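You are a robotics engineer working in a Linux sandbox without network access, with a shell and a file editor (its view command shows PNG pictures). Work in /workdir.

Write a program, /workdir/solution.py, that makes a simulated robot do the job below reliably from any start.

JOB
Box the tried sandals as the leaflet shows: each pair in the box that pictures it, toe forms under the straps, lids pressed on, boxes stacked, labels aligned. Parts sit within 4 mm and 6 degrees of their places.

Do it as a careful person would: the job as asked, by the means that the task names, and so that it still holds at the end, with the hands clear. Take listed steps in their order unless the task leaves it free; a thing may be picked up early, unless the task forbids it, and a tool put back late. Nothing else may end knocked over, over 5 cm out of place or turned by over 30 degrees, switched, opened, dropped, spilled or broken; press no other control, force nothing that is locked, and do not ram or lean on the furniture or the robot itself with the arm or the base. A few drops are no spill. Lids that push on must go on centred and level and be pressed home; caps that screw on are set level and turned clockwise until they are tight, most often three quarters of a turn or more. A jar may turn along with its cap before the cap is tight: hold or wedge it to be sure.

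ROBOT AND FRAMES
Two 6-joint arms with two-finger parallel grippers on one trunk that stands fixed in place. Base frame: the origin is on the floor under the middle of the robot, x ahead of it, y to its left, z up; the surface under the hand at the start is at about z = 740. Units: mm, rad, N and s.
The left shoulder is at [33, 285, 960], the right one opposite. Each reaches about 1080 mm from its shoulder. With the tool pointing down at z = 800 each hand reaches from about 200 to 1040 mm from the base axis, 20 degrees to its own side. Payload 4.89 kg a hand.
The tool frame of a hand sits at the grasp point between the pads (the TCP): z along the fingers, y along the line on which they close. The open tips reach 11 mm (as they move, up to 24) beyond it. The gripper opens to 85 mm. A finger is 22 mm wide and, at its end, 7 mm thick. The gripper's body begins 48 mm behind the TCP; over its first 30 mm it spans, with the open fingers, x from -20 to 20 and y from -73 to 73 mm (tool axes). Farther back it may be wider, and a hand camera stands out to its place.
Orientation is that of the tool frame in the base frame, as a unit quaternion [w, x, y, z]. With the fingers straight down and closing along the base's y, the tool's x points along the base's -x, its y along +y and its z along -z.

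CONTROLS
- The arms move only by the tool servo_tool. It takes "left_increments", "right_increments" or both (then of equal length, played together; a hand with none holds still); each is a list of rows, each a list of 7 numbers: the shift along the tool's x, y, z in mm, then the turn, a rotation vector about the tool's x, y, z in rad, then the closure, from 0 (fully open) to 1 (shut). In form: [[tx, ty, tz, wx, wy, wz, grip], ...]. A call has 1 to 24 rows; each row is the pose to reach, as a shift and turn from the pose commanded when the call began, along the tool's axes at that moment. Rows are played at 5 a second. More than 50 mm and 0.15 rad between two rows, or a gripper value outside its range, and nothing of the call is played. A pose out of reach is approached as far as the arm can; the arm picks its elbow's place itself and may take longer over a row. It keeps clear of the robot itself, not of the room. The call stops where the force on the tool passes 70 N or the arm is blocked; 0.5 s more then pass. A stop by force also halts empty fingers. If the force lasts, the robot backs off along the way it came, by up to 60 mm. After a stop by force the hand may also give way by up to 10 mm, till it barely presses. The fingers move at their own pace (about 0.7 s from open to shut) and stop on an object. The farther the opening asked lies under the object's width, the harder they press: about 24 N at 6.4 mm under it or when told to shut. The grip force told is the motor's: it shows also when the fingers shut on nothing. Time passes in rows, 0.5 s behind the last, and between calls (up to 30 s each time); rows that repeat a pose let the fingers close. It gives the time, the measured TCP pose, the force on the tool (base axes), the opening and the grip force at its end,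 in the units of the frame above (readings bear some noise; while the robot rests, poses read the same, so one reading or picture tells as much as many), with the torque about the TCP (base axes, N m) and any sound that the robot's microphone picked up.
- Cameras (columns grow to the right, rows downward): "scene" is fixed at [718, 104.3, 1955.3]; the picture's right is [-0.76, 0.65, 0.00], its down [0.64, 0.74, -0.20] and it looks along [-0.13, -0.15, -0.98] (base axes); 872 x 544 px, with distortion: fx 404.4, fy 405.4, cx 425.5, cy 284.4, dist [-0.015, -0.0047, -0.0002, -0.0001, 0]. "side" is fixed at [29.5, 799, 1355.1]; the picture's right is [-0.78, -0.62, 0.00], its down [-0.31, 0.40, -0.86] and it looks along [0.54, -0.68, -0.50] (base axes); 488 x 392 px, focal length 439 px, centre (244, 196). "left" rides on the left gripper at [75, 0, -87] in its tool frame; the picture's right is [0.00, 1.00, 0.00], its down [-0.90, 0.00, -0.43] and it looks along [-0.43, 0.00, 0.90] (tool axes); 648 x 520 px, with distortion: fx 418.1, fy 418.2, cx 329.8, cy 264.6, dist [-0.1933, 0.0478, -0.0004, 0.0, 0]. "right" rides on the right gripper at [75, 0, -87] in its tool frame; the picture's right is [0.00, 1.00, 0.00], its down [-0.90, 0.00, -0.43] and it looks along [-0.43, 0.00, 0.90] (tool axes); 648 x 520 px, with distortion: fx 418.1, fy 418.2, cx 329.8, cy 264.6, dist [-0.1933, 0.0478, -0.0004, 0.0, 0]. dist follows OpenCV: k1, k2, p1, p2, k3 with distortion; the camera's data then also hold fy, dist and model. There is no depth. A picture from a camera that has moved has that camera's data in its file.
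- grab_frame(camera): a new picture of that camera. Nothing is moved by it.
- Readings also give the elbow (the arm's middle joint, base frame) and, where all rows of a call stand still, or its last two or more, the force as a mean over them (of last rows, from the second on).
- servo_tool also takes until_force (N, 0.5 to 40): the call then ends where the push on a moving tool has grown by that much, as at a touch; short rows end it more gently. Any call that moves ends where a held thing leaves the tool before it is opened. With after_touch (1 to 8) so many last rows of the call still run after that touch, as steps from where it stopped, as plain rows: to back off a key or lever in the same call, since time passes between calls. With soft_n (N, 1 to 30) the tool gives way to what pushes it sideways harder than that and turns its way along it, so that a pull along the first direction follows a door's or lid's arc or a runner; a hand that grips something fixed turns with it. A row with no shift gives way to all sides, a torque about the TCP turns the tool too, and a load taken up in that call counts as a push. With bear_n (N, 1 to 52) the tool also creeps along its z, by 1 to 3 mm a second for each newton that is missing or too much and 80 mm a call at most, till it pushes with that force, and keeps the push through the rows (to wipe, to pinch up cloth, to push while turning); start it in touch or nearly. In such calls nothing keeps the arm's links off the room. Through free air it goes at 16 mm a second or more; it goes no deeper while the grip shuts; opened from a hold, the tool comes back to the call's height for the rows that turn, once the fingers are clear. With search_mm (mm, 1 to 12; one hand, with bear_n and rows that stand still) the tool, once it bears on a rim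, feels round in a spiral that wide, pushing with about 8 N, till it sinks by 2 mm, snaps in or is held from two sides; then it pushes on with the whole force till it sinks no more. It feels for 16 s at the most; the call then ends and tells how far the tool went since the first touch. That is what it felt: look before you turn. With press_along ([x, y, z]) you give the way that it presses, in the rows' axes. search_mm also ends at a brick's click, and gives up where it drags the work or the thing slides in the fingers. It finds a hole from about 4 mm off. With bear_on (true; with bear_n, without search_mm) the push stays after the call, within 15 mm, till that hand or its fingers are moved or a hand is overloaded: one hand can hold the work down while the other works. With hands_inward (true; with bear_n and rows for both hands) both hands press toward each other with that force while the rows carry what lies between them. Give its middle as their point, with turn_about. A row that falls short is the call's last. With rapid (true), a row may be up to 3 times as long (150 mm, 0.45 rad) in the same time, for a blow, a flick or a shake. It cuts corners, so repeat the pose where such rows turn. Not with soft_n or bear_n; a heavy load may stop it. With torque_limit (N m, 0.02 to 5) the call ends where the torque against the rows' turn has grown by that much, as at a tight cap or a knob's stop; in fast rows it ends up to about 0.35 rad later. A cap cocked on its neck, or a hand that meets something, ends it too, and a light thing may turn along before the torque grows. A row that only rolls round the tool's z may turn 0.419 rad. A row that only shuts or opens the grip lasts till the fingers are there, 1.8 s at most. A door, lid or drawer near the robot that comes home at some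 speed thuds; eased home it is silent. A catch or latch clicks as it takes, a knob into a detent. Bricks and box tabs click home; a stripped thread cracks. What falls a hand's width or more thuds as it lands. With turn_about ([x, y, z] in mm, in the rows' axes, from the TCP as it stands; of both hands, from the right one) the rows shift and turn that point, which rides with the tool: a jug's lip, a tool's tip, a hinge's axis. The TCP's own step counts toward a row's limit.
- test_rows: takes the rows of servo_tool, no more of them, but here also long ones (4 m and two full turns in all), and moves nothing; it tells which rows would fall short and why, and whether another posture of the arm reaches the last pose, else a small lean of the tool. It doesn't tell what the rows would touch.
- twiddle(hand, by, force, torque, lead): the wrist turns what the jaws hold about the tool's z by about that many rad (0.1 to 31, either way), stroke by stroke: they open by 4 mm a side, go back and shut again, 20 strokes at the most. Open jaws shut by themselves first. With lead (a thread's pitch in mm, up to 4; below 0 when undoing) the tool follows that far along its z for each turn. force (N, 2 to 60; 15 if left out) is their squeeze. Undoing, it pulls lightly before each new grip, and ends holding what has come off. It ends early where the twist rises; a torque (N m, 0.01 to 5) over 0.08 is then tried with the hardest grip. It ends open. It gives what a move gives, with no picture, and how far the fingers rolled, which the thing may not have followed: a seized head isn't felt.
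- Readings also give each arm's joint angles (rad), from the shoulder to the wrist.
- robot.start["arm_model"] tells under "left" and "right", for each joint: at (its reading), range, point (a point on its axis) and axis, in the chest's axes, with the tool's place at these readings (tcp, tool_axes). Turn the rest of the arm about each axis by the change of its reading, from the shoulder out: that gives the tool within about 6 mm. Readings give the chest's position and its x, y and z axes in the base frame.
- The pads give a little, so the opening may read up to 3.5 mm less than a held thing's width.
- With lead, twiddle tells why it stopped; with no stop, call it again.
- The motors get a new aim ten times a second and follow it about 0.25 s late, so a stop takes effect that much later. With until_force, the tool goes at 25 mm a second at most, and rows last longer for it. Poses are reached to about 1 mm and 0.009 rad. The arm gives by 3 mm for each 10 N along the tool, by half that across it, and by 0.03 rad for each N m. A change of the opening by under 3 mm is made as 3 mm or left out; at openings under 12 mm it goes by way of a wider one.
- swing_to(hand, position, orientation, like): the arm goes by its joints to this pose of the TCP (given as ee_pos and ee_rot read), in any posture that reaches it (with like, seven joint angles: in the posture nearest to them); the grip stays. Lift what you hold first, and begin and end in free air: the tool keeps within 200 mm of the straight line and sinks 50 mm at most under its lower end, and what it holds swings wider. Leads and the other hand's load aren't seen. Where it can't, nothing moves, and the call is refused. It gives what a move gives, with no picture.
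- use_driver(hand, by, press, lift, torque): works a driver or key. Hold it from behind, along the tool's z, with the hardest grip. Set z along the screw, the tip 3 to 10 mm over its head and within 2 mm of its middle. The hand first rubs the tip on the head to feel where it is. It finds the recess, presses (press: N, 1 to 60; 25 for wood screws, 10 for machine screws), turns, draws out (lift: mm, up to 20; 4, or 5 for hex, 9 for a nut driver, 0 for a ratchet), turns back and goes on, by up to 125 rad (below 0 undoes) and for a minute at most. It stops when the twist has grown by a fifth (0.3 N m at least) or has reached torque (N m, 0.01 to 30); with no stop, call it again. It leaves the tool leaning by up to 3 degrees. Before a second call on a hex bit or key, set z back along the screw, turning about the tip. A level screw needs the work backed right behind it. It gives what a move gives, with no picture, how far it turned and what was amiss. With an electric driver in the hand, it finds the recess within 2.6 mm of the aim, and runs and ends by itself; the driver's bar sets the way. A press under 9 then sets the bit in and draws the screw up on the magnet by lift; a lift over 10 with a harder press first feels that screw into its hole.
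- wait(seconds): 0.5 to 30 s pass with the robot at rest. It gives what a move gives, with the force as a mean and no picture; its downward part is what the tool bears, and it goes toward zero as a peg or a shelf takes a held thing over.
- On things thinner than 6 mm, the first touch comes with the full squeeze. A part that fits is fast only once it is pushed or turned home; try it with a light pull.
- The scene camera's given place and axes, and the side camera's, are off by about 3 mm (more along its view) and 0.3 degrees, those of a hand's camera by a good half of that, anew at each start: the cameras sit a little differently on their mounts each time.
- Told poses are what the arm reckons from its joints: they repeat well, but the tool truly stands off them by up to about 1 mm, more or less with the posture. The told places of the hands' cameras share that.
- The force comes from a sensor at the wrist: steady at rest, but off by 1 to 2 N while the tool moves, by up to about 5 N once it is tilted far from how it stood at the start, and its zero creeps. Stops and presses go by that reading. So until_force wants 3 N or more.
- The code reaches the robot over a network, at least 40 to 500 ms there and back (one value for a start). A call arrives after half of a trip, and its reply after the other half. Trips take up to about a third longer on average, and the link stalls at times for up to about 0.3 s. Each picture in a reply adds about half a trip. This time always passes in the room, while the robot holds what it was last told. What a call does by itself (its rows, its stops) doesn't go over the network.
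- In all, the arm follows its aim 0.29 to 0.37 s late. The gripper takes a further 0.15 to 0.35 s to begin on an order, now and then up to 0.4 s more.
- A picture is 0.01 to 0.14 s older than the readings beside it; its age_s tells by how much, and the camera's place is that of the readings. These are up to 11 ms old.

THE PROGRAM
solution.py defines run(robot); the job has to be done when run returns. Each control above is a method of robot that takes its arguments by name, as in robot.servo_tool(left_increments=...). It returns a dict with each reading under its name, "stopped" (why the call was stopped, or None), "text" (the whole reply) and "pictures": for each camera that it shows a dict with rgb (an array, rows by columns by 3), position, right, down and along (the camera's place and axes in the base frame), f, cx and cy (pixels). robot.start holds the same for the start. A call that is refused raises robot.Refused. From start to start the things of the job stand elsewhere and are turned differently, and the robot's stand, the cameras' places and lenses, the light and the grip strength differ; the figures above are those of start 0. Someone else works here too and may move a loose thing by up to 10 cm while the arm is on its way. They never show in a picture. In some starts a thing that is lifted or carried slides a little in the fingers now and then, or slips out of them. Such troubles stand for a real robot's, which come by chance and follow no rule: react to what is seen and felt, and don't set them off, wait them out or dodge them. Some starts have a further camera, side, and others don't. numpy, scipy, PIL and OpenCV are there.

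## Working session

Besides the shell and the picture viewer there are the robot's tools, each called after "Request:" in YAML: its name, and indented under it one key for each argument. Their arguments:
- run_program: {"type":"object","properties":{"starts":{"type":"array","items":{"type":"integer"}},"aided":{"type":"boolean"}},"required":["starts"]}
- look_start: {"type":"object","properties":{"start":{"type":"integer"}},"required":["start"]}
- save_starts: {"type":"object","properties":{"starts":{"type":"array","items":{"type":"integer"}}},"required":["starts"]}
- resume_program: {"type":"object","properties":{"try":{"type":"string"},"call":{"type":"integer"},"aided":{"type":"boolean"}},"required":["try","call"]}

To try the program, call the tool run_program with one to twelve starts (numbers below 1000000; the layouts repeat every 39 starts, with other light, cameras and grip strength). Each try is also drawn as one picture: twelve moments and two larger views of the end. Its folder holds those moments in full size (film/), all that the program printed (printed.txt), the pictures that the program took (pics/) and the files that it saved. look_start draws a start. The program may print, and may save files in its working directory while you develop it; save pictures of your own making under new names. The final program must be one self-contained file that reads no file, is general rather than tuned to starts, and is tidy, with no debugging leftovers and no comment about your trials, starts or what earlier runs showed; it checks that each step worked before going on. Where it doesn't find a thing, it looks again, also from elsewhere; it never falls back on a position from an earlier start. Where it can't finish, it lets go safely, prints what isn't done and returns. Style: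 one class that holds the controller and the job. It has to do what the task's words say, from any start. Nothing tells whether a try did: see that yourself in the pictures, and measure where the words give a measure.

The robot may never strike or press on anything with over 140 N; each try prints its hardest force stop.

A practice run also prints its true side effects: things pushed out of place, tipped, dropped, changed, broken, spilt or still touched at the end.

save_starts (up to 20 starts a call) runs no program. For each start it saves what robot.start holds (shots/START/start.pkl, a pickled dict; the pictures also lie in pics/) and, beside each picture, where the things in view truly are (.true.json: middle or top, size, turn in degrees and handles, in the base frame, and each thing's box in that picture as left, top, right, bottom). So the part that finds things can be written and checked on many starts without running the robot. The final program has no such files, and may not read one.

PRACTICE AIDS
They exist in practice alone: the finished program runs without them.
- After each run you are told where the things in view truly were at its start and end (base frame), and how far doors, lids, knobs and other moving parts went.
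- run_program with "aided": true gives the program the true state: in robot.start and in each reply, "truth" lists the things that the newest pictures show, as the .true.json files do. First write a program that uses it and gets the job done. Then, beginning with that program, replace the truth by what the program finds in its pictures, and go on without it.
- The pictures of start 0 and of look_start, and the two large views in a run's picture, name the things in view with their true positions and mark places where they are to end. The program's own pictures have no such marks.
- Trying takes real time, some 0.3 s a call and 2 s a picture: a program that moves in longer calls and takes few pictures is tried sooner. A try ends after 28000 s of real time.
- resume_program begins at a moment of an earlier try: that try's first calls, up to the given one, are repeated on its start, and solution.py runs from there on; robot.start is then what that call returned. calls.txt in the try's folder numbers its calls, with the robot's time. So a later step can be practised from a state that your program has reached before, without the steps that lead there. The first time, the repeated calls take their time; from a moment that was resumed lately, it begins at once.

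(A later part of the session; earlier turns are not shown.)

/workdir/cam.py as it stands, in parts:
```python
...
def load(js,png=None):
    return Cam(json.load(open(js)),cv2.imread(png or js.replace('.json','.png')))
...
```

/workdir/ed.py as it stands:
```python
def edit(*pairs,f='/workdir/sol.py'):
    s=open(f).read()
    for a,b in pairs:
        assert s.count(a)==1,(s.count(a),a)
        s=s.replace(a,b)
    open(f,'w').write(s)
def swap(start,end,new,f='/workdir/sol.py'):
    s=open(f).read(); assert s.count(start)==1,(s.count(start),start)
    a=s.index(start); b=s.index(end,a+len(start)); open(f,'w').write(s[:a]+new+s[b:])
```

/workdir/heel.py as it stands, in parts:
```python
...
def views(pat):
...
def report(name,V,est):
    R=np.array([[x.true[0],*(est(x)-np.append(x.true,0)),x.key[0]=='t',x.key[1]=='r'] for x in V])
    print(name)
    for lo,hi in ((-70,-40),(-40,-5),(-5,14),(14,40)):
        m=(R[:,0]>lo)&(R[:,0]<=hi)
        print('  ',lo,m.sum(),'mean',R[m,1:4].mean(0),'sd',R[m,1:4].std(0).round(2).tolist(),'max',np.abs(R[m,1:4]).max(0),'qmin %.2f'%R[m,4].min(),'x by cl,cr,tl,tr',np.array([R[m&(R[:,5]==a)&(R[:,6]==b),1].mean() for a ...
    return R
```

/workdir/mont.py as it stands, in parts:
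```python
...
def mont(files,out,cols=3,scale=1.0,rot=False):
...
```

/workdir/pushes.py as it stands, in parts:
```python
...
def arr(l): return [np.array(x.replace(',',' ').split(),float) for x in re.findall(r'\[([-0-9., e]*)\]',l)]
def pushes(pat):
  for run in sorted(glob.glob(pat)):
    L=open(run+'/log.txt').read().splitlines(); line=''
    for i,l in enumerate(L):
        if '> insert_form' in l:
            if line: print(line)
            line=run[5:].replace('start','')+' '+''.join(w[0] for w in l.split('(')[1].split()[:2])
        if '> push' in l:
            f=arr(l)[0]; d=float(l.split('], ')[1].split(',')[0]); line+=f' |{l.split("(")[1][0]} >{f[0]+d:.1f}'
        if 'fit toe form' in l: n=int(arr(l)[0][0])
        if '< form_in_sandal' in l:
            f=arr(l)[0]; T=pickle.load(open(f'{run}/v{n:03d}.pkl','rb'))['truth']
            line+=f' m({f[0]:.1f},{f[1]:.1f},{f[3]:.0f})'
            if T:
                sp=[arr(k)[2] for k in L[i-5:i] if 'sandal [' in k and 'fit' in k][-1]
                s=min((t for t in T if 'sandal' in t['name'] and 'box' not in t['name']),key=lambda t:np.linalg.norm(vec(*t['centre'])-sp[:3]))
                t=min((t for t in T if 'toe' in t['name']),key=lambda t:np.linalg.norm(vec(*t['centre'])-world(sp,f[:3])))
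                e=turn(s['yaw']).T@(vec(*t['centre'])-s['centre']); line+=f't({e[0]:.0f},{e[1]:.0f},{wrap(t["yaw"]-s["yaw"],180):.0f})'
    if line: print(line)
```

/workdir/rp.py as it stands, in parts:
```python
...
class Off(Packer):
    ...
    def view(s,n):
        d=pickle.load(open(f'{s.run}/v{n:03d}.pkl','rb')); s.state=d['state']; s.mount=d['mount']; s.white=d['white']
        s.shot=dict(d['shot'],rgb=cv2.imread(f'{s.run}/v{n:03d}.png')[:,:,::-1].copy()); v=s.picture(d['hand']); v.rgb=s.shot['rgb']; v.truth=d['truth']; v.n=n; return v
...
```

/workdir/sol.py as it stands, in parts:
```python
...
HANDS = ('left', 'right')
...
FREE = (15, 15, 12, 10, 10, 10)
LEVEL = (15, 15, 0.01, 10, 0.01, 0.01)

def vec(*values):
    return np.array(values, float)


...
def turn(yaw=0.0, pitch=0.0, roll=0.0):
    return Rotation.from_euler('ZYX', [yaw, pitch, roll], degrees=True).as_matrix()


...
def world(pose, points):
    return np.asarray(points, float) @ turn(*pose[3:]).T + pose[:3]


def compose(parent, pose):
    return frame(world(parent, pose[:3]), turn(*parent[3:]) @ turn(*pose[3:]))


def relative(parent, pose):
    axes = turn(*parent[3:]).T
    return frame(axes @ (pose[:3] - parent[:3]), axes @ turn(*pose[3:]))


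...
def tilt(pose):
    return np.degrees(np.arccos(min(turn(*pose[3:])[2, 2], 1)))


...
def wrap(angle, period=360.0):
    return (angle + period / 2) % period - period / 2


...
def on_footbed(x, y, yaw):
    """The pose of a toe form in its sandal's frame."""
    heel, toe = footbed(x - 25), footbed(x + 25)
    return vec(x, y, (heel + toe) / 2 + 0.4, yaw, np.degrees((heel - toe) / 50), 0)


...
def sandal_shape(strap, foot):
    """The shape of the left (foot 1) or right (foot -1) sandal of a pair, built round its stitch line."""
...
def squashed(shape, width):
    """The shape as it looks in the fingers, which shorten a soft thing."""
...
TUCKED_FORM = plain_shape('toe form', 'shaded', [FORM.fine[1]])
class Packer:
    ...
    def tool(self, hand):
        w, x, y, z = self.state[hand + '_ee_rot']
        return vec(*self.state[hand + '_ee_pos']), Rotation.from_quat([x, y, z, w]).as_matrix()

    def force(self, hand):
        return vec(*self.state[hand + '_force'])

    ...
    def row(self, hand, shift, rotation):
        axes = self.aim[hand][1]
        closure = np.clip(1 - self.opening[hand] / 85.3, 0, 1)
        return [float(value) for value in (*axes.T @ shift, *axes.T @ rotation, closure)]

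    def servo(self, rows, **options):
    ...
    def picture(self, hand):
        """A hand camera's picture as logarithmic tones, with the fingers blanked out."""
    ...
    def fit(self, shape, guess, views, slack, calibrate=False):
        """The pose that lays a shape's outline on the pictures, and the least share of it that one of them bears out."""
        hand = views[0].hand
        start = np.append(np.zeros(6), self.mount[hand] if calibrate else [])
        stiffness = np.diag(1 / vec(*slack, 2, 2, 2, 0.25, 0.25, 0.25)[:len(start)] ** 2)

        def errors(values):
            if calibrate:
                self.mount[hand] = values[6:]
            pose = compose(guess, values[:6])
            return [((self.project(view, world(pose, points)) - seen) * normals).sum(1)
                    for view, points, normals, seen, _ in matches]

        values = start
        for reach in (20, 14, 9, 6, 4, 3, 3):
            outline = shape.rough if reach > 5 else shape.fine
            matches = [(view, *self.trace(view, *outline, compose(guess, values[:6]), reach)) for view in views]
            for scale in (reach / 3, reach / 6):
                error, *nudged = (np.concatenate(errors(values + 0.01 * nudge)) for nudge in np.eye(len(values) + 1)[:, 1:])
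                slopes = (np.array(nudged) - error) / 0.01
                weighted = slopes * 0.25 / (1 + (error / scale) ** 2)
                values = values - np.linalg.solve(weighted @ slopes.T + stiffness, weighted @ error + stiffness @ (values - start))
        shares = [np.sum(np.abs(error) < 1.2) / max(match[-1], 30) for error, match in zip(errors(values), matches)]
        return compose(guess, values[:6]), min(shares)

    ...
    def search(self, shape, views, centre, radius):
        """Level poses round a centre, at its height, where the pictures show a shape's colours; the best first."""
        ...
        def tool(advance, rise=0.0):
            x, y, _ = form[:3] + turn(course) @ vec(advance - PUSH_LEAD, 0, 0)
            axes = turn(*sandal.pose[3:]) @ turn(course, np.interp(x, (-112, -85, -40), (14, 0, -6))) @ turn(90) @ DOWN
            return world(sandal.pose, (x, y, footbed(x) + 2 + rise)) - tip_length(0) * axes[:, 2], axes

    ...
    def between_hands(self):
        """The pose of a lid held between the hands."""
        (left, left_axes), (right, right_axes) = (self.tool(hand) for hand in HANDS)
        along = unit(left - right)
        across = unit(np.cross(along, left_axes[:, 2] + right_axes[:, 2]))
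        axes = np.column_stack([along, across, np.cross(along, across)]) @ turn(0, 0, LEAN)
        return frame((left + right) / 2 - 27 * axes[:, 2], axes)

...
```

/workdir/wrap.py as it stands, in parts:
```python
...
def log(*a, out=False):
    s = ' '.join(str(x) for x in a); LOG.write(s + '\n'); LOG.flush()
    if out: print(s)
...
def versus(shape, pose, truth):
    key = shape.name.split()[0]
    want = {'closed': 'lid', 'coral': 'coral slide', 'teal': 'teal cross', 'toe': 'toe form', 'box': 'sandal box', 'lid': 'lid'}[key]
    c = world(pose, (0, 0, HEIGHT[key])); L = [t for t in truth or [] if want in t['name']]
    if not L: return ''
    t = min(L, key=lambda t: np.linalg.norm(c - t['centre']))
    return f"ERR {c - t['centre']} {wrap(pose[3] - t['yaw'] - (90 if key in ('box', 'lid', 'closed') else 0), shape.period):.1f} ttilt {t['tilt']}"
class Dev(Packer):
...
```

View /workdir/tmp/m.png

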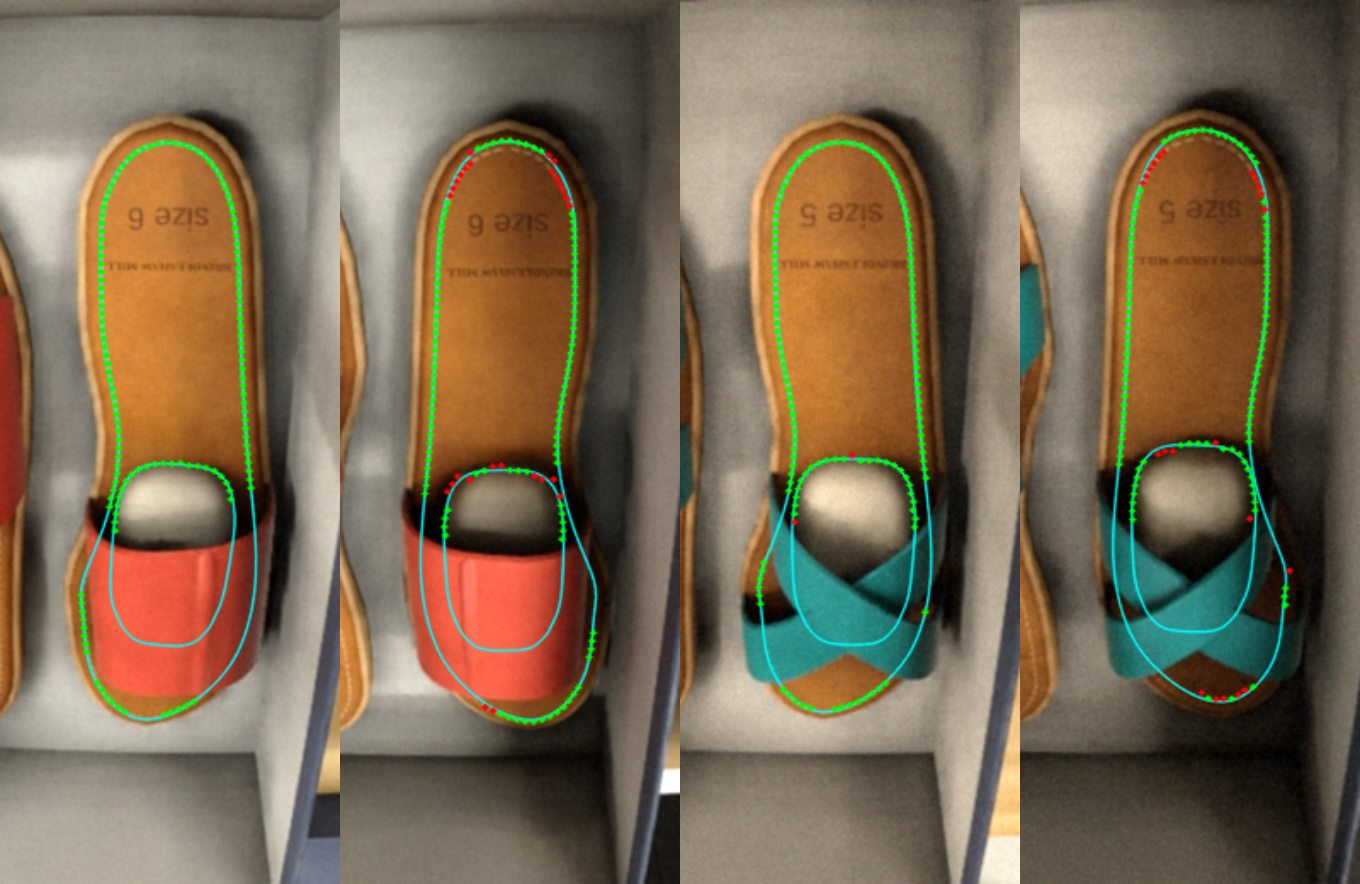

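```bash
cd /workdir && python - <<'E'
from ed import *
edit(("""        for reach in (20, 14, 9, 6, 4, 3, 3):
            outline = shape.rough if reach > 5 else shape.fine
""","""        for stage, reach in enumerate(REACHES):
            outline = shape.rough if stage < ROUGH else shape.fine
"""),("LEVEL = (15","REACHES, ROUGH = (20, 14, 9, 6, 4, 3, 3), 4\nLEVEL = (15"))
E
cat > tmp/a.py <<'E'
from heel import *
import sol
V=list(views('runs/03[67]*'))
def est(slack,sched):
    def f(x):
        sol.REACHES,sol.ROUGH=sched
        sp,qs=x.o.fit(x.shape,x.sp,[x.v],slack)
        sol.REACHES,sol.ROUGH=(20, 14, 9, 6, 4, 3, 3), 4
        g=compose(sp,on_footbed(*x.f[:2],x.f[3]))
        p,q=max((x.o.fit(TUCKED_FORM,g,[x.v],(6,s,.05,s,.1,.1)) for s in (1.5,4)),key=lambda r:r[1])
        r=relative(sp,p); c=world(r,(0,0,9)); return vec(c[0],c[1],wrap(r[3],180),qs)
    return f
for sc in (((20,14,9,9,6,4,3,3),3),((20,14,9,6,4,3,3),2),((20,14,9,6,4,3,3),3)):
  for sl in (LEVEL,(15,15,3,10,.01,.01)): report((sc,sl),V,est(sl,sc))
E
time python - < tmp/a.py
```

```text
(((20, 14, 9, 9, 6, 4, 3, 3), 3), (15, 15, 0.01, 10, 0.01, 0.01))
   -70 27 mean [-0.7  0.   0.2] sd [0.43, 0.49, 0.45] max [1.5 1.1 1.1] qmin 0.32 x by cl,cr,tl,tr [-0.6 -0.8 -0.7 -0.6]
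   -40 27 mean [-0.9  0.2  0.8] sd [0.68, 0.46, 0.63] max [1.7 1.  2. ] qmin 0.37 x by cl,cr,tl,tr [-0.8 -1.  -0.9 -0.6]
   -5 27 mean [-0.6 -0.1 -0.4] sd [0.92, 0.59, 0.99] max [1.8 1.3 2.2] qmin 0.54 x by cl,cr,tl,tr [-0.6 -0.2 -1.2 -0.3]
   14 27 mean [-0.7 -0.1 -0.8] sd [0.96, 1.25, 1.69] max [2.1 5.5 5.7] qmin 0.52 x by cl,cr,tl,tr [-1.  -0.2 -1.  -0.4]
(((20, 14, 9, 9, 6, 4, 3, 3), 3), (15, 15, 3, 10, 0.01, 0.01))
   -70 27 mean [ 0.1 -0.2  0.3] sd [1.5, 0.73, 0.48] max [4.  1.7 1.3] qmin 0.25 x by cl,cr,tl,tr [-0.4  0.3 -0.7  1.5]
   -40 27 mean [-0.4  0.2  0.9] sd [1.26, 0.56, 0.67] max [3.9 1.2 2.4] qmin 0.28 x by cl,cr,tl,tr [-0.6 -0.9 -0.9  1. ]
   -5 27 mean [-0.2 -0.1 -0.3] sd [1.51, 0.59, 1.01] max [5.9 1.3 2.2] qmin 0.46 x by cl,cr,tl,tr [-0.3  0.  -1.2  0.7]
   14 27 mean [-0.4 -0.2 -1.1] sd [1.15, 0.78, 1.11] max [3.5 2.3 3.4] qmin 0.42 x by cl,cr,tl,tr [-0.6 -0.  -1.1  0.1]
(((20, 14, 9, 6, 4, 3, 3), 2), (15, 15, 0.01, 10, 0.01, 0.01))
   -70 27 mean [-0.7  0.   0.2] sd [0.43, 0.49, 0.45] max [1.5 1.1 1.1] qmin 0.32 x by cl,cr,tl,tr [-0.6 -0.8 -0.7 -0.6]
   -40 27 mean [-0.9  0.2  0.8] sd [0.56, 0.46, 0.64] max [1.7 1.  2. ] qmin 0.42 x by cl,cr,tl,tr [-0.8 -1.  -0.9 -1. ]
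   -5 27 mean [-0.6 -0.1 -0.4] sd [0.9, 0.6, 0.99] max [1.8 1.3 2.2] qmin 0.54 x by cl,cr,tl,tr [-0.6 -0.2 -1.2 -0.3]
   14 27 mean [-0.7 -0.1 -0.8] sd [0.9, 1.24, 1.68] max [2.1 5.5 5.7] qmin 0.58 x by cl,cr,tl,tr [-1.  -0.2 -1.  -0.8]
(((20, 14, 9, 6, 4, 3, 3), 2), (15, 15, 3, 10, 0.01, 0.01))
   -70 27 mean [ 0.1 -0.2  0.2] sd [1.37, 0.64, 0.5] max [4.  1.5 1.3] qmin 0.25 x by cl,cr,tl,tr [-0.4  0.3 -0.7  1.2]
   -40 27 mean [-0.5  0.2  0.9] sd [1.11, 0.51, 0.68] max [3.9 1.1 2.4] qmin 0.28 x by cl,cr,tl,tr [-0.6 -0.9 -0.9  0.5]
   -5 27 mean [-0.2 -0.1 -0.2] sd [1.48, 0.58, 0.97] max [5.9 1.3 2.1] qmin 0.46 x by cl,cr,tl,tr [-0.3  0.  -1.2  0.4]
   14 27 mean [-0.5 -0.2 -1. ] sd [0.91, 0.74, 1.07] max [1.8 2.3 3.4] qmin 0.55 x by cl,cr,tl,tr [-0.6 -0.  -1.1 -0.3]
(((20, 14, 9, 6, 4, 3, 3), 3), (15, 15, 0.01, 10, 0.01, 0.01))
   -70 27 mean [-0.4 -0.   0.2] sd [0.78, 0.54, 0.49] max [1.8 1.4 1.5] qmin 0.25 x by cl,cr,tl,tr [-0.6 -0.7 -0.7  0.8]
   -40 27 mean [-0.7  0.2  0.8] sd [0.88, 0.45, 0.65] max [1.7 1.  2. ] qmin 0.36 x by cl,cr,tl,tr [-0.8 -1.  -0.9  0.2]
   -5 27 mean [-0.5 -0.1 -0.3] sd [1.03, 0.58, 1.04] max [1.9 1.3 2.5] qmin 0.47 x by cl,cr,tl,tr [-0.6 -0.2 -1.2  0.2]
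   14 27 mean [-0.7 -0.1 -0.8] sd [0.98, 1.25, 1.69] max [2.1 5.5 5.7] qmin 0.53 x by cl,cr,tl,tr [-1.  -0.2 -1.  -0.3]
(((20, 14, 9, 6, 4, 3, 3), 3), (15, 15, 3, 10, 0.01, 0.01))
   -70 27 mean [ 0.6 -0.3  0.3] sd [1.4, 0.73, 0.49] max [4.  1.7 1.3] qmin 0.24 x by cl,cr,tl,tr [-0.4  1.5 -0.3  1.8]
   -40 27 mean [-0.3  0.2  0.9] sd [1.07, 0.53, 0.68] max [2.1 1.1 2.4] qmin 0.35 x by cl,cr,tl,tr [-0.6  0.  -1.   0.4]
   -5 27 mean [ 0.1 -0.1 -0.3] sd [1.26, 0.59, 1.03] max [3.4 1.2 2.4] qmin 0.47 x by cl,cr,tl,tr [-0.3  0.6 -1.2  1.2]
   14 27 mean [-0.4 -0.1 -0.8] sd [0.87, 0.98, 1.21] max [1.8 4.  3.4] qmin 0.50 x by cl,cr,tl,tr [-0.6 -0.2 -1.1  0.3]
real	0m59.855s
user	0m59.443s
sys	0m0.236s
```

```bash
cd /workdir && cat > tmp/a.py <<'E'
from heel import *
import sol
rows=[]
for run in sorted(glob.glob('runs/037*')):
    L=open(run+'/log.txt').read().splitlines(); seen=set()
    for i,l in enumerate(L):
        m=re.search(r'fit (coral|teal) (left|right) sandal \[(\d+)\]',l)
        if not m or m.group(3) in seen or 'form_in' in L[i-1] or 'load_off' in L[i-1]: continue
        seen.add(m.group(3)); o=Off(run); v=o.view(int(m.group(3))); sh=sandal_shape(m.group(1),1 if m.group(2)=='left' else -1); g=arr(l)[1]
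        out=[]
        for sc in (((20,14,9,6,4,3,3),4),((20,14,9,6,4,3,3),2),((20,14,9,9,6,4,3,3),3)):
            sol.REACHES,sol.ROUGH=sc
            f,qf=o.fit(sh,g,[v],FREE); p,q=max((o.fit(sh,vec(*s[:2],g[2],s[3],0,0),[v],LEVEL) for s in (g,f)),key=lambda r:r[1])
            t=min((t for t in v.truth if 'sandal' in t['name'] and 'box' not in t['name']),key=lambda t:np.linalg.norm(vec(*t['centre'])-p[:3]))
            e=turn(t['yaw']).T@(p[:3]-t['centre']); out.append((e[0],e[1],q,qf,f[2]-g[2],tilt(f)))
        rows.append((m.group(1)[0]+m.group(2)[0],g[2]>750,np.array(out)))
for key in ('cl','cr','tl','tr'):
  for b in (False,True):
    R=np.array([r[2] for r in rows if r[0]==key and r[1]==b and r[2][:,2].max()>.35])
    print(key,b,len(R))
    for k in range(3): print('    mean',R[:,k].mean(0).round(2).tolist(),'sd',R[:,k,:2].std(0).round(2).tolist(),'qmin',R[:,k,2].min().round(2))
print([(r[0],r[2][:,2:4].round(2).tolist()) for r in rows if r[2][:,2].max()<=.35])
E
time python - < tmp/a.py
```

```text
cl False 6
    mean [-0.64, -0.66, 0.68, 0.74, -0.76, 2.56] sd [2.27, 0.75] qmin 0.54
    mean [-0.63, -0.65, 0.67, 0.74, -0.76, 2.56] sd [2.26, 0.75] qmin 0.54
    mean [-0.63, -0.65, 0.67, 0.74, -0.76, 2.56] sd [2.26, 0.75] qmin 0.54
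cl True 18
    mean [0.41, -0.38, 0.69, 0.69, -0.31, 0.37] sd [0.94, 0.74] qmin 0.53
    mean [0.41, -0.38, 0.69, 0.69, -0.31, 0.38] sd [0.94, 0.74] qmin 0.53
    mean [0.41, -0.38, 0.69, 0.69, -0.31, 0.38] sd [0.94, 0.74] qmin 0.53
cr False 6
    mean [0.12, 0.18, 0.67, 0.67, -0.17, 1.0] sd [0.29, 0.53] qmin 0.66
    mean [0.12, 0.18, 0.67, 0.67, -0.17, 1.0] sd [0.29, 0.53] qmin 0.66
    mean [0.12, 0.18, 0.67, 0.67, -0.17, 1.0] sd [0.29, 0.53] qmin 0.66
cr True 20
    mean [0.58, 0.08, 0.59, 0.59, -0.18, 1.09] sd [0.41, 0.46] qmin 0.42
    mean [0.6, 0.08, 0.59, 0.6, -0.18, 1.06] sd [0.41, 0.46] qmin 0.42
    mean [0.6, 0.08, 0.59, 0.6, -0.18, 1.06] sd [0.41, 0.46] qmin 0.42
tl False 6
    mean [0.12, -0.25, 0.73, 0.73, -0.11, 1.43] sd [0.35, 0.37] qmin 0.71
    mean [0.12, -0.25, 0.73, 0.73, -0.1, 1.43] sd [0.35, 0.37] qmin 0.71
    mean [0.12, -0.25, 0.73, 0.73, -0.1, 1.43] sd [0.35, 0.37] qmin 0.71
tl True 17
    mean [0.65, -0.84, 0.66, 0.66, -0.04, 1.44] sd [1.26, 0.81] qmin 0.49
    mean [0.65, -0.84, 0.66, 0.66, -0.04, 1.44] sd [1.26, 0.81] qmin 0.49
    mean [0.65, -0.84, 0.66, 0.66, -0.04, 1.44] sd [1.26, 0.81] qmin 0.49
tr False 7
    mean [-0.98, 3.19, 0.61, 0.61, -0.26, 1.78] sd [4.21, 9.31] qmin 0.01
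    mean [0.79, -0.62, 0.71, 0.61, -0.29, 1.85] sd [1.06, 0.51] qmin 0.7
    mean [0.79, -0.62, 0.71, 0.61, -0.29, 1.85] sd [1.06, 0.51] qmin 0.7
tr True 17
    mean [0.04, 0.7, 0.61, 0.61, -0.18, 1.82] sd [1.18, 0.67] qmin 0.45
    mean [0.04, 0.7, 0.61, 0.61, -0.18, 1.84] sd [1.18, 0.67] qmin 0.45
    mean [0.04, 0.7, 0.61, 0.61, -0.18, 1.84] sd [1.18, 0.67] qmin 0.45
[('cl', [[0.14, 0.2], [0.16, 0.2], [0.16, 0.21]]), ('cl', [[0.15, 0.19], [0.16, 0.2], [0.18, 0.2]]), ('cl', [[0.17, 0.18], [0.18, 0.2], [0.18, 0.2]]), ('cl', [[0.22, 0.14], [0.14, 0.16], [0.24, 0.13]]), ('cl', [[0.15, 0.16], [0.17, 0.2], [0.17, 0.21]]), ('cl', [[0.16, 0.16], [0.16, 0.2], [0.17, 0.2]])]
real	0m36.257s
user	0m35.880s
sys	0m0.183s
```

```bash
cd /workdir && python - <<'E'
from ed import *
edit(("""        for stage, reach in enumerate(REACHES):
            outline = shape.rough if stage < ROUGH else shape.fine
""","""        for reach in (20, 14, 9, 6, 4, 3, 3):
            outline = shape.rough if reach > 10 else shape.fine
"""),("REACHES, ROUGH = (20, 14, 9, 6, 4, 3, 3), 4\n",""))
E
cat > tmp/a.py <<'E'
from pushes import *
for run in sorted(glob.glob('runs/03[67]*')):
    L=open(run+'/log.txt').read().splitlines(); line=''; prev=None
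    for i,l in enumerate(L):
        if '> insert_form' in l:
            if line: print(line)
            line=run[5:].replace('start','').ljust(7)+''.join(w[0] for w in l.split('(')[1].split()[:2]); prev=None
        if '> push' in l:
            d,c=map(float,l.split('], ')[1].rstrip(')').split(','))
        if 'fit toe form' in l: n=int(arr(l)[0][0])
        if '< form_in_sandal' in l:
            f=arr(l)[0]; T=pickle.load(open(f'{run}/v{n:03d}.pkl','rb'))['truth']
            sp=[arr(k)[2] for k in L[i-5:i] if 'sandal [' in k and 'fit' in k][-1]
            s=min((t for t in T if 'sandal' in t['name'] and 'box' not in t['name']),key=lambda t:np.linalg.norm(vec(*t['centre'])-sp[:3]))
            t=min((t for t in T if 'toe' in t['name']),key=lambda t:np.linalg.norm(vec(*t['centre'])-world(sp,f[:3])))
            th=wrap(t['yaw']-sp[3],180); rear=f[1]-35*np.radians(f[3])
            if prev is None: line+=f" end {'AB'[abs(wrap(t['yaw']-s['yaw']))>90]} th0 {th:4.1f}"
            else: line+=f' | c {c:4.1f} rel {th-c:4.1f} (m {f[3]-c:4.1f}) rear slip {rear-prev-d*np.radians(c):4.1f}'
            prev=rear
    if line: print(line)
E
python - < tmp/a.py
```

```text
036_1  cl end A th0 -0.3 | c -2.5 rel -2.9 (m -1.5) rear slip -1.0 | c  2.5 rel -5.9 (m -6.0) rear slip -0.2 | c  3.3 rel -5.7 (m -6.9) rear slip  0.3
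036_1  cr
036_25 cl end B th0 -0.3 | c  0.7 rel -4.0 (m -3.7) rear slip  0.8 | c  1.6 rel -4.9 (m -4.6) rear slip -1.7 | c  3.3 rel -5.6 (m -6.1) rear slip  0.1
036_25 cr end B th0 -1.7 | c -1.9 rel -5.0 (m -3.8) rear slip  1.6 | c  0.5 rel -4.6 (m -4.1) rear slip -0.4 | c  2.9 rel -6.0 (m -5.8) rear slip  0.2
036_4  cl end A th0  1.1 | c  1.0 rel -0.9 (m -0.4) rear slip -1.2 | c  1.7 rel -0.6 (m -1.7) rear slip  1.4 | c  1.1 rel -1.0 (m -1.9) rear slip -0.1
036_4  cr end A th0  0.2 | c -1.4 rel -1.4 (m -0.5) rear slip  0.3 | c  0.6 rel -0.5 (m -0.8) rear slip  0.4 | c -0.0 rel -0.9 (m -1.0) rear slip  4.7
037_1  cl end A th0 -0.3 | c -1.5 rel  0.1 (m  0.9) rear slip -1.9 | c  1.8 rel -0.2 (m -2.2) rear slip  0.5 | c  1.8 rel -0.2 (m -2.3) rear slip  0.2
037_1  cr end B th0 -0.7 | c -2.0 rel -4.7 (m -4.3) rear slip  1.6 | c  1.7 rel -6.5 (m -7.6) rear slip -0.1 | c  3.3 rel -7.1 (m -9.2) rear slip  0.3
037_1  tl end A th0 -1.5 | c -1.1 rel -0.5 (m -0.2) rear slip -1.5 | c  1.5 rel -1.0 (m -2.7) rear slip  0.8 | c  2.1 rel -0.6 (m -3.5) rear slip  0.9
037_1  tr end A th0 -1.1 | c -0.3 rel -0.0 (m -0.5) rear slip  1.6 | c -1.8 rel -0.7 (m  0.2) rear slip -1.2 | c  0.4 rel -1.2 (m -1.9) rear slip -0.1
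037_17 cl end B th0 -0.9 | c  0.9 rel -4.8 (m -3.5) rear slip  0.6 | c  1.2 rel -4.1 (m -3.7) rear slip -0.6 | c  3.3 rel -5.2 (m -5.9) rear slip  0.3
037_17 cr end A th0 -0.3 | c -1.2 rel  1.8 (m  1.4) rear slip -1.1 | c  0.7 rel -0.1 (m -0.5) rear slip -0.2 | c  0.7 rel -1.1 (m -0.4) rear slip  0.6
037_17 tl end A th0 -1.1 | c -0.5 rel -0.6 (m -0.2) rear slip -1.4 | c  1.4 rel -0.4 (m -1.9) rear slip  1.4 | c  1.0 rel -0.1 (m -1.5) rear slip  0.4
037_17 tr end B th0 -0.2 | c -1.2 rel -4.4 (m -3.0) rear slip  1.4 | c  1.0 rel -4.5 (m -5.2) rear slip  0.7 | c  3.3 rel -5.8 (m -7.5) rear slip  0.6
037_22 cl end B th0 -0.4 | c -2.5 rel -4.9 (m -3.9) rear slip -0.6 | c  2.5 rel -7.9 (m -9.0) rear slip  1.5 | c  3.3 rel -7.7 (m -9.6) rear slip  1.5
037_22 cr end B th0  0.4 | c  0.7 rel -4.4 (m -3.7) rear slip  1.2 | c  1.4 rel -4.2 (m -4.5) rear slip -0.0 | c  3.3 rel -5.1 (m -6.3) rear slip  0.0
037_22 tl end B th0  0.6 | c -1.1 rel -4.8 (m -3.4) rear slip  1.7 | c  1.4 rel -5.4 (m -5.8) rear slip  0.6 | c  3.3 rel -5.2 (m -7.7) rear slip  0.0
037_22 tr end B th0  0.5 | c  0.9 rel -4.0 (m -3.2) rear slip  1.5 | c  0.3 rel -5.1 (m -3.9) rear slip -0.7 | c  3.3 rel -7.1 (m -6.9) rear slip  0.3
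037_25 cl end B th0 -0.4 | c  0.6 rel -5.0 (m -4.1) rear slip  0.9 | c  1.6 rel -4.0 (m -4.9) rear slip  0.1 | c  3.3 rel -3.7 (m -6.5) rear slip  0.0
037_25 cr end B th0 -1.2 | c  1.4 rel -4.6 (m -4.0) rear slip  1.7 | c -0.3 rel -5.1 (m -4.0) rear slip -0.2 | c  3.3 rel -7.6 (m -7.4) rear slip  0.1
037_25 tl end B th0  0.6 | c  1.6 rel -5.0 (m -4.1) rear slip -0.1 | c  2.5 rel -3.9 (m -4.7) rear slip -1.2 | c  3.3 rel -4.7 (m -5.4) rear slip -0.3
037_25 tr end B th0 -0.7 | c  0.5 rel -4.2 (m -3.4) rear slip  0.8 | c  1.0 rel -4.5 (m -3.9) rear slip  0.0 | c  3.3 rel -5.0 (m -6.2) rear slip  0.4
037_38 cl end A th0 -0.1 | c -0.8 rel -5.4 (m -3.9) rear slip -0.8 | c  2.5 rel -6.7 (m -7.6) rear slip  1.0 | c  3.3 rel -6.4 (m -8.3) rear slip  0.1
037_38 cr end A th0 -0.4 | c  0.9 rel -0.4 (m -0.5) rear slip -0.5 | c  0.9 rel -1.4 (m -0.8) rear slip -0.6 | c  1.2 rel -0.8 (m -1.3) rear slip  0.3
037_4  cl end A th0  0.6 | c -0.7 rel -4.7 (m -4.0) rear slip -0.1 | c  2.5 rel -6.0 (m -7.3) rear slip  0.7 | c  3.3 rel -4.8 (m -8.2) rear slip  0.2
037_4  cr end A th0  1.0 | c -1.0 rel -3.1 (m -1.8) rear slip  0.9 | c  1.3 rel -2.4 (m -3.3) rear slip  1.8 | c  1.7 rel -3.8 (m -3.6) rear slip  0.1
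037_4  tl end A th0  1.3 | c  1.9 rel -0.6 (m -0.5) rear slip -1.3 | c  2.2 rel  0.1 (m -0.7) rear slip  0.8 | c  0.5 rel  0.8 (m  0.9) rear slip -0.0
037_4  tr end A th0 -0.9 | c  2.5 rel -3.6 (m -3.6) rear slip  0.8 | c  0.2 rel -0.3 (m -1.0) rear slip  0.3 | c  0.5 rel -0.6 (m  1.0) rear slip  0.0
```

```bash
cd /workdir && cat exp2.py | head -30; cat > exp3.py <<'E'

def run(robot):
    d = Dev(robot)
    for h in HANDS: d.opening[h] = 68.0
    def carry(shift, count, force, tail):
        middle = (d.tool('left')[0] - d.tool('right')[0]) / 2
        shares = [*np.arange(1, count + 1) / count] + [1] * tail
        d.servo({hand: [d.row(hand, vec(*shift) * share, np.zeros(3)) for share in shares] for hand in HANDS},
                hands_inward=True, bear_n=force, turn_about=[float(value) for value in d.aim['right'][1].T @ middle])
        print(count, force, tail, d.between_hands()[:3], d.force('left'), d.force('right'), round(np.linalg.norm(d.tool('left')[0] - d.tool('right')[0]), 1), d.state['time'])
    for k in range(3): carry((-100.3, 80, 0), 12, 12, 2)
    print(d.state['text'][:300])
E
cat sol.py wrap.py exp3.py > solution.py; sed -n '390,394p' runs/037_start17/calls.txt
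```

```text
def run(robot):
    try: exp(robot)
    except Exception: log(traceback.format_exc()[-300:], out=True)
def exp(robot):
    d = Dev(robot); d.opening = {h: d.state[h + '_width'] for h in HANDS}
    def tell(tag, hand='left'):
        v = d.picture(hand); log(tag, [(t['name'][:5], t['centre'], t['yaw']) for t in v.truth if 'box' in t['name'] and t['centre'][0] < 600 and t['centre'][1] > 0], out=True); return v
    lid = vec(440, 102, 819.5, 180, 0, 0)
    for h in HANDS: d.opening[h] = 68
    d.travel(d.lid_ends(lid, 173, 60)); d.move(d.lid_ends(lid, 173), step=5, until_force=6); d.carry(count=8); tell('held')
    d.carry((0, 0, 12), count=8); tell('lifted'); log(d.force('left'), d.force('right'), out=True)
    d.carry((0, 0, -12), count=8); d.drop_lid(); tell('down')
    box = SimpleNamespace(shape=BOX, pose=vec(440, 102, 749, 0, 0, 0))
    def look():
        v = d.look_at('left', vec(440, 102, 847), 275, -90); return d.fit(LID, vec(440, 102, 819, 0, 0, 0), [v], LEVEL)[0]
    p = look(); hand = 'left'
    for force, shift in ((20, (0, 0)), (20, (0, 0)), (52, (0, 0)), (52, (0, 0)), (8, (-3, 0)), (8, (0, 3)), (15, (-3, 0)), (15, (3, 3)), (15, (0, -3)), (8, (-2, 2))):
        d.opening[hand] = 0
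        top = world(p, (0, 0, LID_HEIGHT + tip_length(0))); axes = turn(d.heading(hand, top)) @ DOWN
        d.travel({hand: (top + (0, 0, 12), axes)})
        d.move({hand: (top - (0, 0, 4), axes)}, step=3, until_force=4); f0 = d.force(hand); p0 = d.tool(hand)[0]
        d.servo({hand: [d.row(hand, vec(*shift, 0) * s, np.zeros(3)) for s in (0, 0, 0, 0, .25, .5, .75, 1, 1, 1)]}, bear_n=force); f = d.force(hand); p1 = d.tool(hand)[0]
        d.servo({hand: [d.row(hand, vec(0, 0, rise), np.zeros(3)) for rise in range(3, 40, 3)]})
        q = look(); log(force, shift, 'touch', f0, 'F', f, 'tool', p1 - p0, 'moved', (q - p)[[0, 1, 3]], out=True); p = q
390 1016.6 s servo_tool
391 1019.4 s servo_tool
392 1022.9 s servo_tool
393 1026.5 s servo_tool
394 1030.1 s servo_tool
```

Request:
resume_program:
  try: "runs/037_start17"
  call: 394
  aided: true

```text
start 17: the program ran to its end; ended at 1041 s after 3 calls; force stops 0; side effects: box lagoon/cap is still touched; picture: runs/038_start17/film.png
truly, at the start (base frame, mm): coral slide sandal middle [477.0, -350.0, 774.0], turned -37.0 degrees; toe form middle [691.0, 512.0, 758.0], turned 90.0 degrees; coral slide sandal middle [537.0, 370.0, 775.0], turned 177.0 degrees; toe form middle [711.0, -299.0, 758.0], turned -173.0 degrees; lagoon sandal box middle [540.0, -13.0, 797.0], turned -90.0 degrees; teal cross-strap sandal middle [513.0, 480.0, 774.0], turned -177.0 degrees; toe form middle [820.0, 480.0, 758.0], turned -1.0 degrees; teal cross-strap sandal middle [537.0, -180.0, 774.0], turned 3.0 degrees; toe form middle [895.0, -335.0, 758.0], turned 167.0 degrees; navy box lid middle [812.0, 267.0, 763.0], turned 180.0 degrees; navy box lid middle [812.0, -77.0, 763.0], turned 180.0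 degrees; coral sandal box middle [540.0, 203.0, 797.0], turned -90.0 degrees; returns board middle [640.0, 95.0, 744.0], turned -90.0 degrees; number one cube middle [680.0, -434.0, 754.0], turned -88.0 degrees; number nine cube middle [742.0, -434.0, 754.0], turned -89.0 degrees; number nine cube middle [680.0, -496.0, 754.0], turned -94.0 degrees
truly, at the end (base frame, mm): coral slide sandal middle [539.0, 245.0, 779.0], turned 1.0 degrees; toe form middle [563.0, 248.0, 774.0], turned 179.0 degrees; coral slide sandal middle [541.0, 159.0, 779.0], turned -180.0 degrees; toe form middle [563.0, 248.0, 872.0], turned 1.0 degrees; lagoon sandal box middle [541.0, 201.0, 895.0], turned -90.0 degrees; teal cross-strap sandal middle [540.0, 244.0, 876.0], turned 0.0 degrees; toe form middle [519.0, 160.0, 774.0], turned -180.0 degrees; teal cross-strap sandal middle [540.0, 158.0, 876.0], turned -180.0 degrees; toe form middle [516.0, 157.0, 872.0], turned -2.0 degrees; navy box lid middle [540.0, 203.0, 833.0], turned -90.0 degrees; navy box lid middle [518.0, 199.0, 957.0], turned 179.0 degrees; coral sandal box middle [540.0, 203.0, 797.0], turned -90.0 degrees; returns board middle [640.0, 95.0, 744.0], turned -90.0 degrees
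12 12 2 [711.   40.5 964. ] [0.1 9.4 0.4] [ 0.4 -9.7 -0.6] 328.6 1033.6
12 12 2 [610.2 120.1 964.2] [0.2 9.3 0.1] [ 0.4 -8.7 -0.1] 328.6 1037.2
12 12 2 [509.3 199.9 964.8] [ 1.  10.3 -0.3] [  0.2 -10.3   1.1] 327.4 1040.7
time: 1040.7
left_ee_pos: [509.0, 363.8, 990.7]
left_ee_rot: [0.061, 0.706, 0.703, 0.066]
left_force: [1.0, 10.3, -0.3]
left_mean force: [0.56, 9.56, -0.48]
left_torque: [0.1, 0.07, -0.37]
left_width: 68.0
left_gripper_force: 0.1
left_joint angles: [-0.192, -0.154, 0.0, 2.169, 2.194, 1.543, -1.765]
```

```bash
cd /workdir && cat > exp3.py <<'E'

def run(robot):
    d = Dev(robot)
    for h in HANDS: d.opening[h] = 68.0
    def carry(shift, count, force, tail):
        middle = (d.tool('left')[0] - d.tool('right')[0]) / 2
        shares = [*np.arange(1, count + 1) / count] + [1] * tail
        d.servo({hand: [d.row(hand, vec(*shift) * share, np.zeros(3)) for share in shares] for hand in HANDS},
                hands_inward=True, bear_n=force, turn_about=[float(value) for value in d.aim['right'][1].T @ middle])
        b = d.between_hands(); s = d.state; v = d.picture('left')
        t = min((t for t in v.truth if 'lid' in t['name']), key=lambda t: np.linalg.norm(t['centre'] - b[:3]))
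        print(count, force, b[:3], d.force('left'), d.force('right'), round(np.linalg.norm(d.tool('left')[0] - d.tool('right')[0]), 1), 'lid', t['centre'] - b[:3] - (0, 0, 14), t['tilt'], s['time'])
    for k in range(N): carry((-301 / N, 240 / N, 0), COUNT, FORCE, 2)
E
(cat sol.py wrap.py exp3.py; echo "N,COUNT,FORCE=6,6,12") > solution.py
```

```text
(no output)
```

Request:
resume_program:
  try: "runs/037_start17"
  call: 394
  aided: true

```text
start 17: the program ran to its end; ended at 1045 s after 12 calls; force stops 0; side effects: box lagoon/cap is still touched; picture: runs/039_start17/film.png
truly, at the start (base frame, mm): coral slide sandal middle [477.0, -350.0, 774.0], turned -37.0 degrees; toe form middle [691.0, 512.0, 758.0], turned 90.0 degrees; coral slide sandal middle [537.0, 370.0, 775.0], turned 177.0 degrees; toe form middle [711.0, -299.0, 758.0], turned -173.0 degrees; lagoon sandal box middle [540.0, -13.0, 797.0], turned -90.0 degrees; teal cross-strap sandal middle [513.0, 480.0, 774.0], turned -177.0 degrees; toe form middle [820.0, 480.0, 758.0], turned -1.0 degrees; teal cross-strap sandal middle [537.0, -180.0, 774.0], turned 3.0 degrees; toe form middle [895.0, -335.0, 758.0], turned 167.0 degrees; navy box lid middle [812.0, 267.0, 763.0], turned 180.0 degrees; navy box lid middle [812.0, -77.0, 763.0], turned 180.0 degrees; coral sandal box middle [540.0, 203.0, 797.0], turned -90.0 degrees; returns board middle [640.0, 95.0, 744.0], turned -90.0 degrees; number one cube middle [680.0, -434.0, 754.0], turned -88.0 degrees; number nine cube middle [742.0, -434.0, 754.0], turned -89.0 degrees; number nine cube middle [680.0, -496.0, 754.0], turned -94.0 degrees
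truly, at the end (base frame, mm): toe form middle [563.0, 248.0, 872.0], turned 1.0 degrees; lagoon sandal box middle [541.0, 201.0, 895.0], turned -90.0 degrees; teal cross-strap sandal middle [540.0, 244.0, 876.0], turned 0.0 degrees; teal cross-strap sandal middle [541.0, 158.0, 876.0], turned -180.0 degrees; navy box lid middle [540.0, 203.0, 833.0], turned -90.0 degrees; navy box lid middle [509.0, 200.0, 977.0], turned -180.0 degrees; coral sandal box middle [540.0, 203.0, 797.0], turned -90.0 degrees; returns board middle [640.0, 95.0, 744.0], turned -90.0 degrees
6 12 [761.1   0.5 963.9] [0.4 9.8 0.5] [ 1.2 -9.8  0. ] 328.5 lid [-0.1 -0.5 -0.9] 1 1032.4
6 12 [710.6  40.6 964.1] [0.6 9.2 0. ] [  0.3 -10.   -0.3] 328.4 lid [ 0.4  0.4 -1.1] 1 1035.0
6 12 [660.4  80.6 964.2] [ 0.   9.8 -0.2] [ 0.5 -9.5 -0.6] 328.5 lid [-0.4  0.4 -1.2] 1 1037.5
6 12 [610.3 120.2 964. ] [-1.1  9.1 -0.4] [ 0.3 -9.5 -0.4] 328.4 lid [-0.3 -0.2 -1. ] 1 1040.0
6 12 [559.7 159.9 964.1] [ 0.   9.9 -0.1] [  1.  -10.   -0.5] 328.5 lid [ 0.3  0.1 -1.1] 1 1042.5
6 12 [509.4 199.8 964.1] [-0.1  8.5 -0.4] [ 0.6 -8.7 -0.6] 328.6 lid [ 0.6  0.2 -1.1] 1 1045.1
```

```bash
cd /workdir && sed -i 's|shares = \[\*np.arange(1, count + 1) / count\] + \[1\] \* tail|shares = [*(1 - np.cos(np.pi * np.arange(1, count + 1) / count)) / 2] + [1] * tail|; s|    for k in range(N).*|    for sign, force in ((1, 12), (-1, 20), (1, 20), (-1, 6), (1, 6)):\n        for k in range(3): carry((-100 * sign, 80 * sign, 0), 22, force, 2)|' exp3.py; cat sol.py wrap.py exp3.py > solution.py
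```

```text
(no output)
```

Request:
resume_program:
  try: "runs/037_start17"
  call: 394
  aided: true

```text
start 17: the program ran to its end; ended at 1116 s after 30 calls; force stops 0; side effects: none; picture: runs/040_start17/film.png
truly, at the start (base frame, mm): coral slide sandal middle [477.0, -350.0, 774.0], turned -37.0 degrees; toe form middle [691.0, 512.0, 758.0], turned 90.0 degrees; coral slide sandal middle [537.0, 370.0, 775.0], turned 177.0 degrees; toe form middle [711.0, -299.0, 758.0], turned -173.0 degrees; lagoon sandal box middle [540.0, -13.0, 797.0], turned -90.0 degrees; teal cross-strap sandal middle [513.0, 480.0, 774.0], turned -177.0 degrees; toe form middle [820.0, 480.0, 758.0], turned -1.0 degrees; teal cross-strap sandal middle [537.0, -180.0, 774.0], turned 3.0 degrees; toe form middle [895.0, -335.0, 758.0], turned 167.0 degrees; navy box lid middle [812.0, 267.0, 763.0], turned 180.0 degrees; navy box lid middle [812.0, -77.0, 763.0], turned 180.0 degrees; coral sandal box middle [540.0, 203.0, 797.0], turned -90.0 degrees; returns board middle [640.0, 95.0, 744.0], turned -90.0 degrees; number one cube middle [680.0, -434.0, 754.0], turned -88.0 degrees; number nine cube middle [742.0, -434.0, 754.0], turned -89.0 degrees; number nine cube middle [680.0, -496.0, 754.0], turned -94.0 degrees
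truly, at the end (base frame, mm): toe form middle [563.0, 248.0, 872.0], turned 1.0 degrees; lagoon sandal box middle [541.0, 201.0, 895.0], turned -90.0 degrees; teal cross-strap sandal middle [540.0, 244.0, 876.0], turned 0.0 degrees; teal cross-strap sandal middle [540.0, 158.0, 876.0], turned -180.0 degrees; toe form middle [516.0, 157.0, 872.0], turned -2.0 degrees; navy box lid middle [540.0, 203.0, 833.0], turned -90.0 degrees; navy box lid middle [635.0, 58.0, 875.0], turned -168.0 degrees; coral sandal box middle [540.0, 203.0, 797.0], turned -90.0 degrees; returns board middle [640.0, 95.0, 744.0], turned -90.0 degrees
22 12 [711.6  40.5 963.7] [ 0.4 11.8  0.7] [  0.7 -12.3  -1. ] 328.5 lid [ 0.4  0.5 -0.7] 1 1035.6
22 12 [611.1 119.9 963.7] [ 0.5 12.6  0.3] [  0.4 -12.6  -0.3] 328.6 lid [-0.1  0.1 -1.7] 1 1041.4
22 12 [510.7 199.7 963.8] [ 0.2 12.2  0.1] [  0.7 -12.1  -0.7] 328.6 lid [ 0.3  0.3 -0.8] 1 1047.1
22 20 [611.4 120.3 963.2] [ 0.3 19.7  0.8] [ -0.4 -19.2  -0.7] 328.2 lid [-0.4 -0.3 -1.2] 1 1052.8
22 20 [711.   40.6 963.7] [-0.1 20.4  0.2] [  0.3 -19.5  -0.5] 328.2 lid [ 0.   0.4 -1.7] 1 1058.5
22 20 [812.  -39.3 963.1] [-0.5 20.   0.2] [  0.4 -19.7  -0.1] 328.4 lid [-0.   0.3 -1.1] 1 1064.3
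22 20 [711.4  40.4 963.6] [ 0.  20.1  0. ] [  0.5 -20.   -0.3] 328.3 lid [ 0.6 -0.4 -1.6] 1 1070.0
22 20 [611.  120.  963.5] [ 0.3 20.2  0.1] [  0.8 -20.   -0.4] 328.3 lid [ 0.  -0.  -1.5] 1 1075.7
22 20 [510.8 199.6 964.1] [-0.3 20.  -0.5] [  0.8 -20.4  -0.5] 328.5 lid [ 0.2  0.4 -1.1] 1 1081.4
22 6 [611.1 120.  964. ] [-0.2  6.3 -1.1] [ 0.1 -5.4 -0.1] 328.7 lid [-0.1  0.  -1. ] 1 1087.2
22 6 [711.   40.2 964. ] [-0.5  6.4 -0.8] [ 0.6 -5.7 -0.1] 328.4 lid [-0.  -0.2 -1. ] 1 1092.9
22 6 [811.5 -38.9 963.3] [-0.9  5.8 -0.6] [ 0.4 -5.9 -0.5] 328.5 lid [ 0.5 -0.1 -1.3] 1 1098.6
22 6 [710.7  40.5 963.6] [-0.5  5.7 -0.1] [ 0.8 -5.6 -0.1] 328.5 lid [ 0.3  0.5 -1.6] 1 1104.3
22 6 [610.5 120.2 963.9] [-0.1  0.6  0. ] [-0.3 -0.8  0. ] 313.8 lid [  24.5  -62.2 -102.9] 49 1110.1
22 6 [510.9 200.2 964.2] [-0.1  0.6  0.4] [-0.2 -0.3  0. ] 250.2 lid [  29.1    2.8 -145.2] 0 1115.8
```

```bash
cd /workdir && cat > tmp/a.py <<'E'
from pushes import *
o=Off('037_start38'); L=open(o.run+'/log.txt').read().splitlines()
l=[l for l in L if 'sandal [81]' in l][0]; print(l); g=arr(l)[1]; v=o.view(81); sh=squashed(sandal_shape('teal',1),36.7)
pivot=vec(31,3,47,0,0,0); back=relative(pivot,np.zeros(6))
for p in (0,-7,-14,-21,7):
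  for r in (0,-12,12):
    s=compose(compose(g,pivot),compose(vec(0,0,0,0,p,r),back)); f,q=o.fit(sh,s,[v],(3,6,6,4,5,6)); print(p,r,relative(compose(g,pivot),compose(f,pivot)),round(q,2),versus(sh,f,v.truth))
ims=[]
for run,n in (('037_start38',80),('037_start1',80),('037_start17',78),('037_start22',85),('037_start1',88),('037_start17',86)):
    o=Off(run); v=o.view(n); ims.append(cv2.resize(np.clip(v.rgb[130:480,200:460,::-1]*1.6,0,255).astype(np.uint8),None,fx=1.5,fy=1.5))
mont(ims,'tmp/m.png',3,1)
E
python - < tmp/a.py
```

```text
          fit teal left sandal [81] g [592.  188.1 966.6  -0.6  -0.2  -0.1] -> [591.9 181.9 964.3   4.   -0.5   2.5] q 0.02 ERR [-6.2 -7.1 11.8] 4.0 ttilt 18
0 0 [ -3.7  -0.7  -1.    1.5 -18.8  -4.7] 0.54 ERR [-0.9 -3.   4.7] 1.0 ttilt 18
0 -12 [ -3.8  -0.6  -0.1   1.9 -18.4  -5.8] 0.48 ERR [-1.2 -3.5  5.8] 1.3 ttilt 18
0 12 [ -4.4  -4.5  13.2   1.  -10.7  -1.7] 0.22 ERR [-5.8 -5.5 22. ] 0.4 ttilt 18
-7 0 [ -3.8  -0.9  -2.1   0.8 -19.8  -3. ] 0.66 ERR [-0.4 -2.3  3. ] 0.3 ttilt 18
-7 -12 [ -3.9  -0.8  -2.1   0.8 -19.9  -3.2] 0.65 ERR [-0.4 -2.3  3.1] 0.3 ttilt 18
-7 12 [ 2.4 -0.9  6.7 -2.2 -9.3  4.4] 0.14 ERR [ 0.4  1.9 15.9] -2.8 ttilt 18
-14 0 [ -3.8  -0.9  -2.2   0.8 -19.8  -2.9] 0.66 ERR [-0.4 -2.3  2.9] 0.3 ttilt 18
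-14 -12 [ -3.8  -0.8  -2.1   0.8 -19.9  -3.2] 0.64 ERR [-0.4 -2.3  3. ] 0.3 ttilt 18
-14 12 [ -3.7  -0.9  -2.3   0.8 -19.8  -2.7] 0.66 ERR [-0.3 -2.2  2.8] 0.3 ttilt 18
-21 0 [ -3.7  -0.9  -2.2   0.8 -19.8  -3. ] 0.65 ERR [-0.3 -2.3  2.9] 0.3 ttilt 18
-21 -12 [ -3.8  -0.8  -2.1   0.8 -19.9  -3.2] 0.65 ERR [-0.4 -2.3  3. ] 0.2 ttilt 18
-21 12 [ -3.7  -0.9  -2.3   0.8 -19.8  -2.7] 0.65 ERR [-0.3 -2.3  2.8] 0.3 ttilt 18
7 0 [ 7.4 -6.1  5.2  9.7  2.8  3. ] 0.12 ERR [  0.9 -10.2  20.8] 9.1 ttilt 18
7 -12 [  1.    0.8   5.3   9.3  -1.2 -19.2] 0.14 ERR [ -2.8 -11.1  21.1] 8.7 ttilt 18
7 12 [ 4.6 -3.5  3.8 -4.9  8.4  9.1] 0.05 ERR [-4.3  3.2 22.5] -5.5 ttilt 18
```

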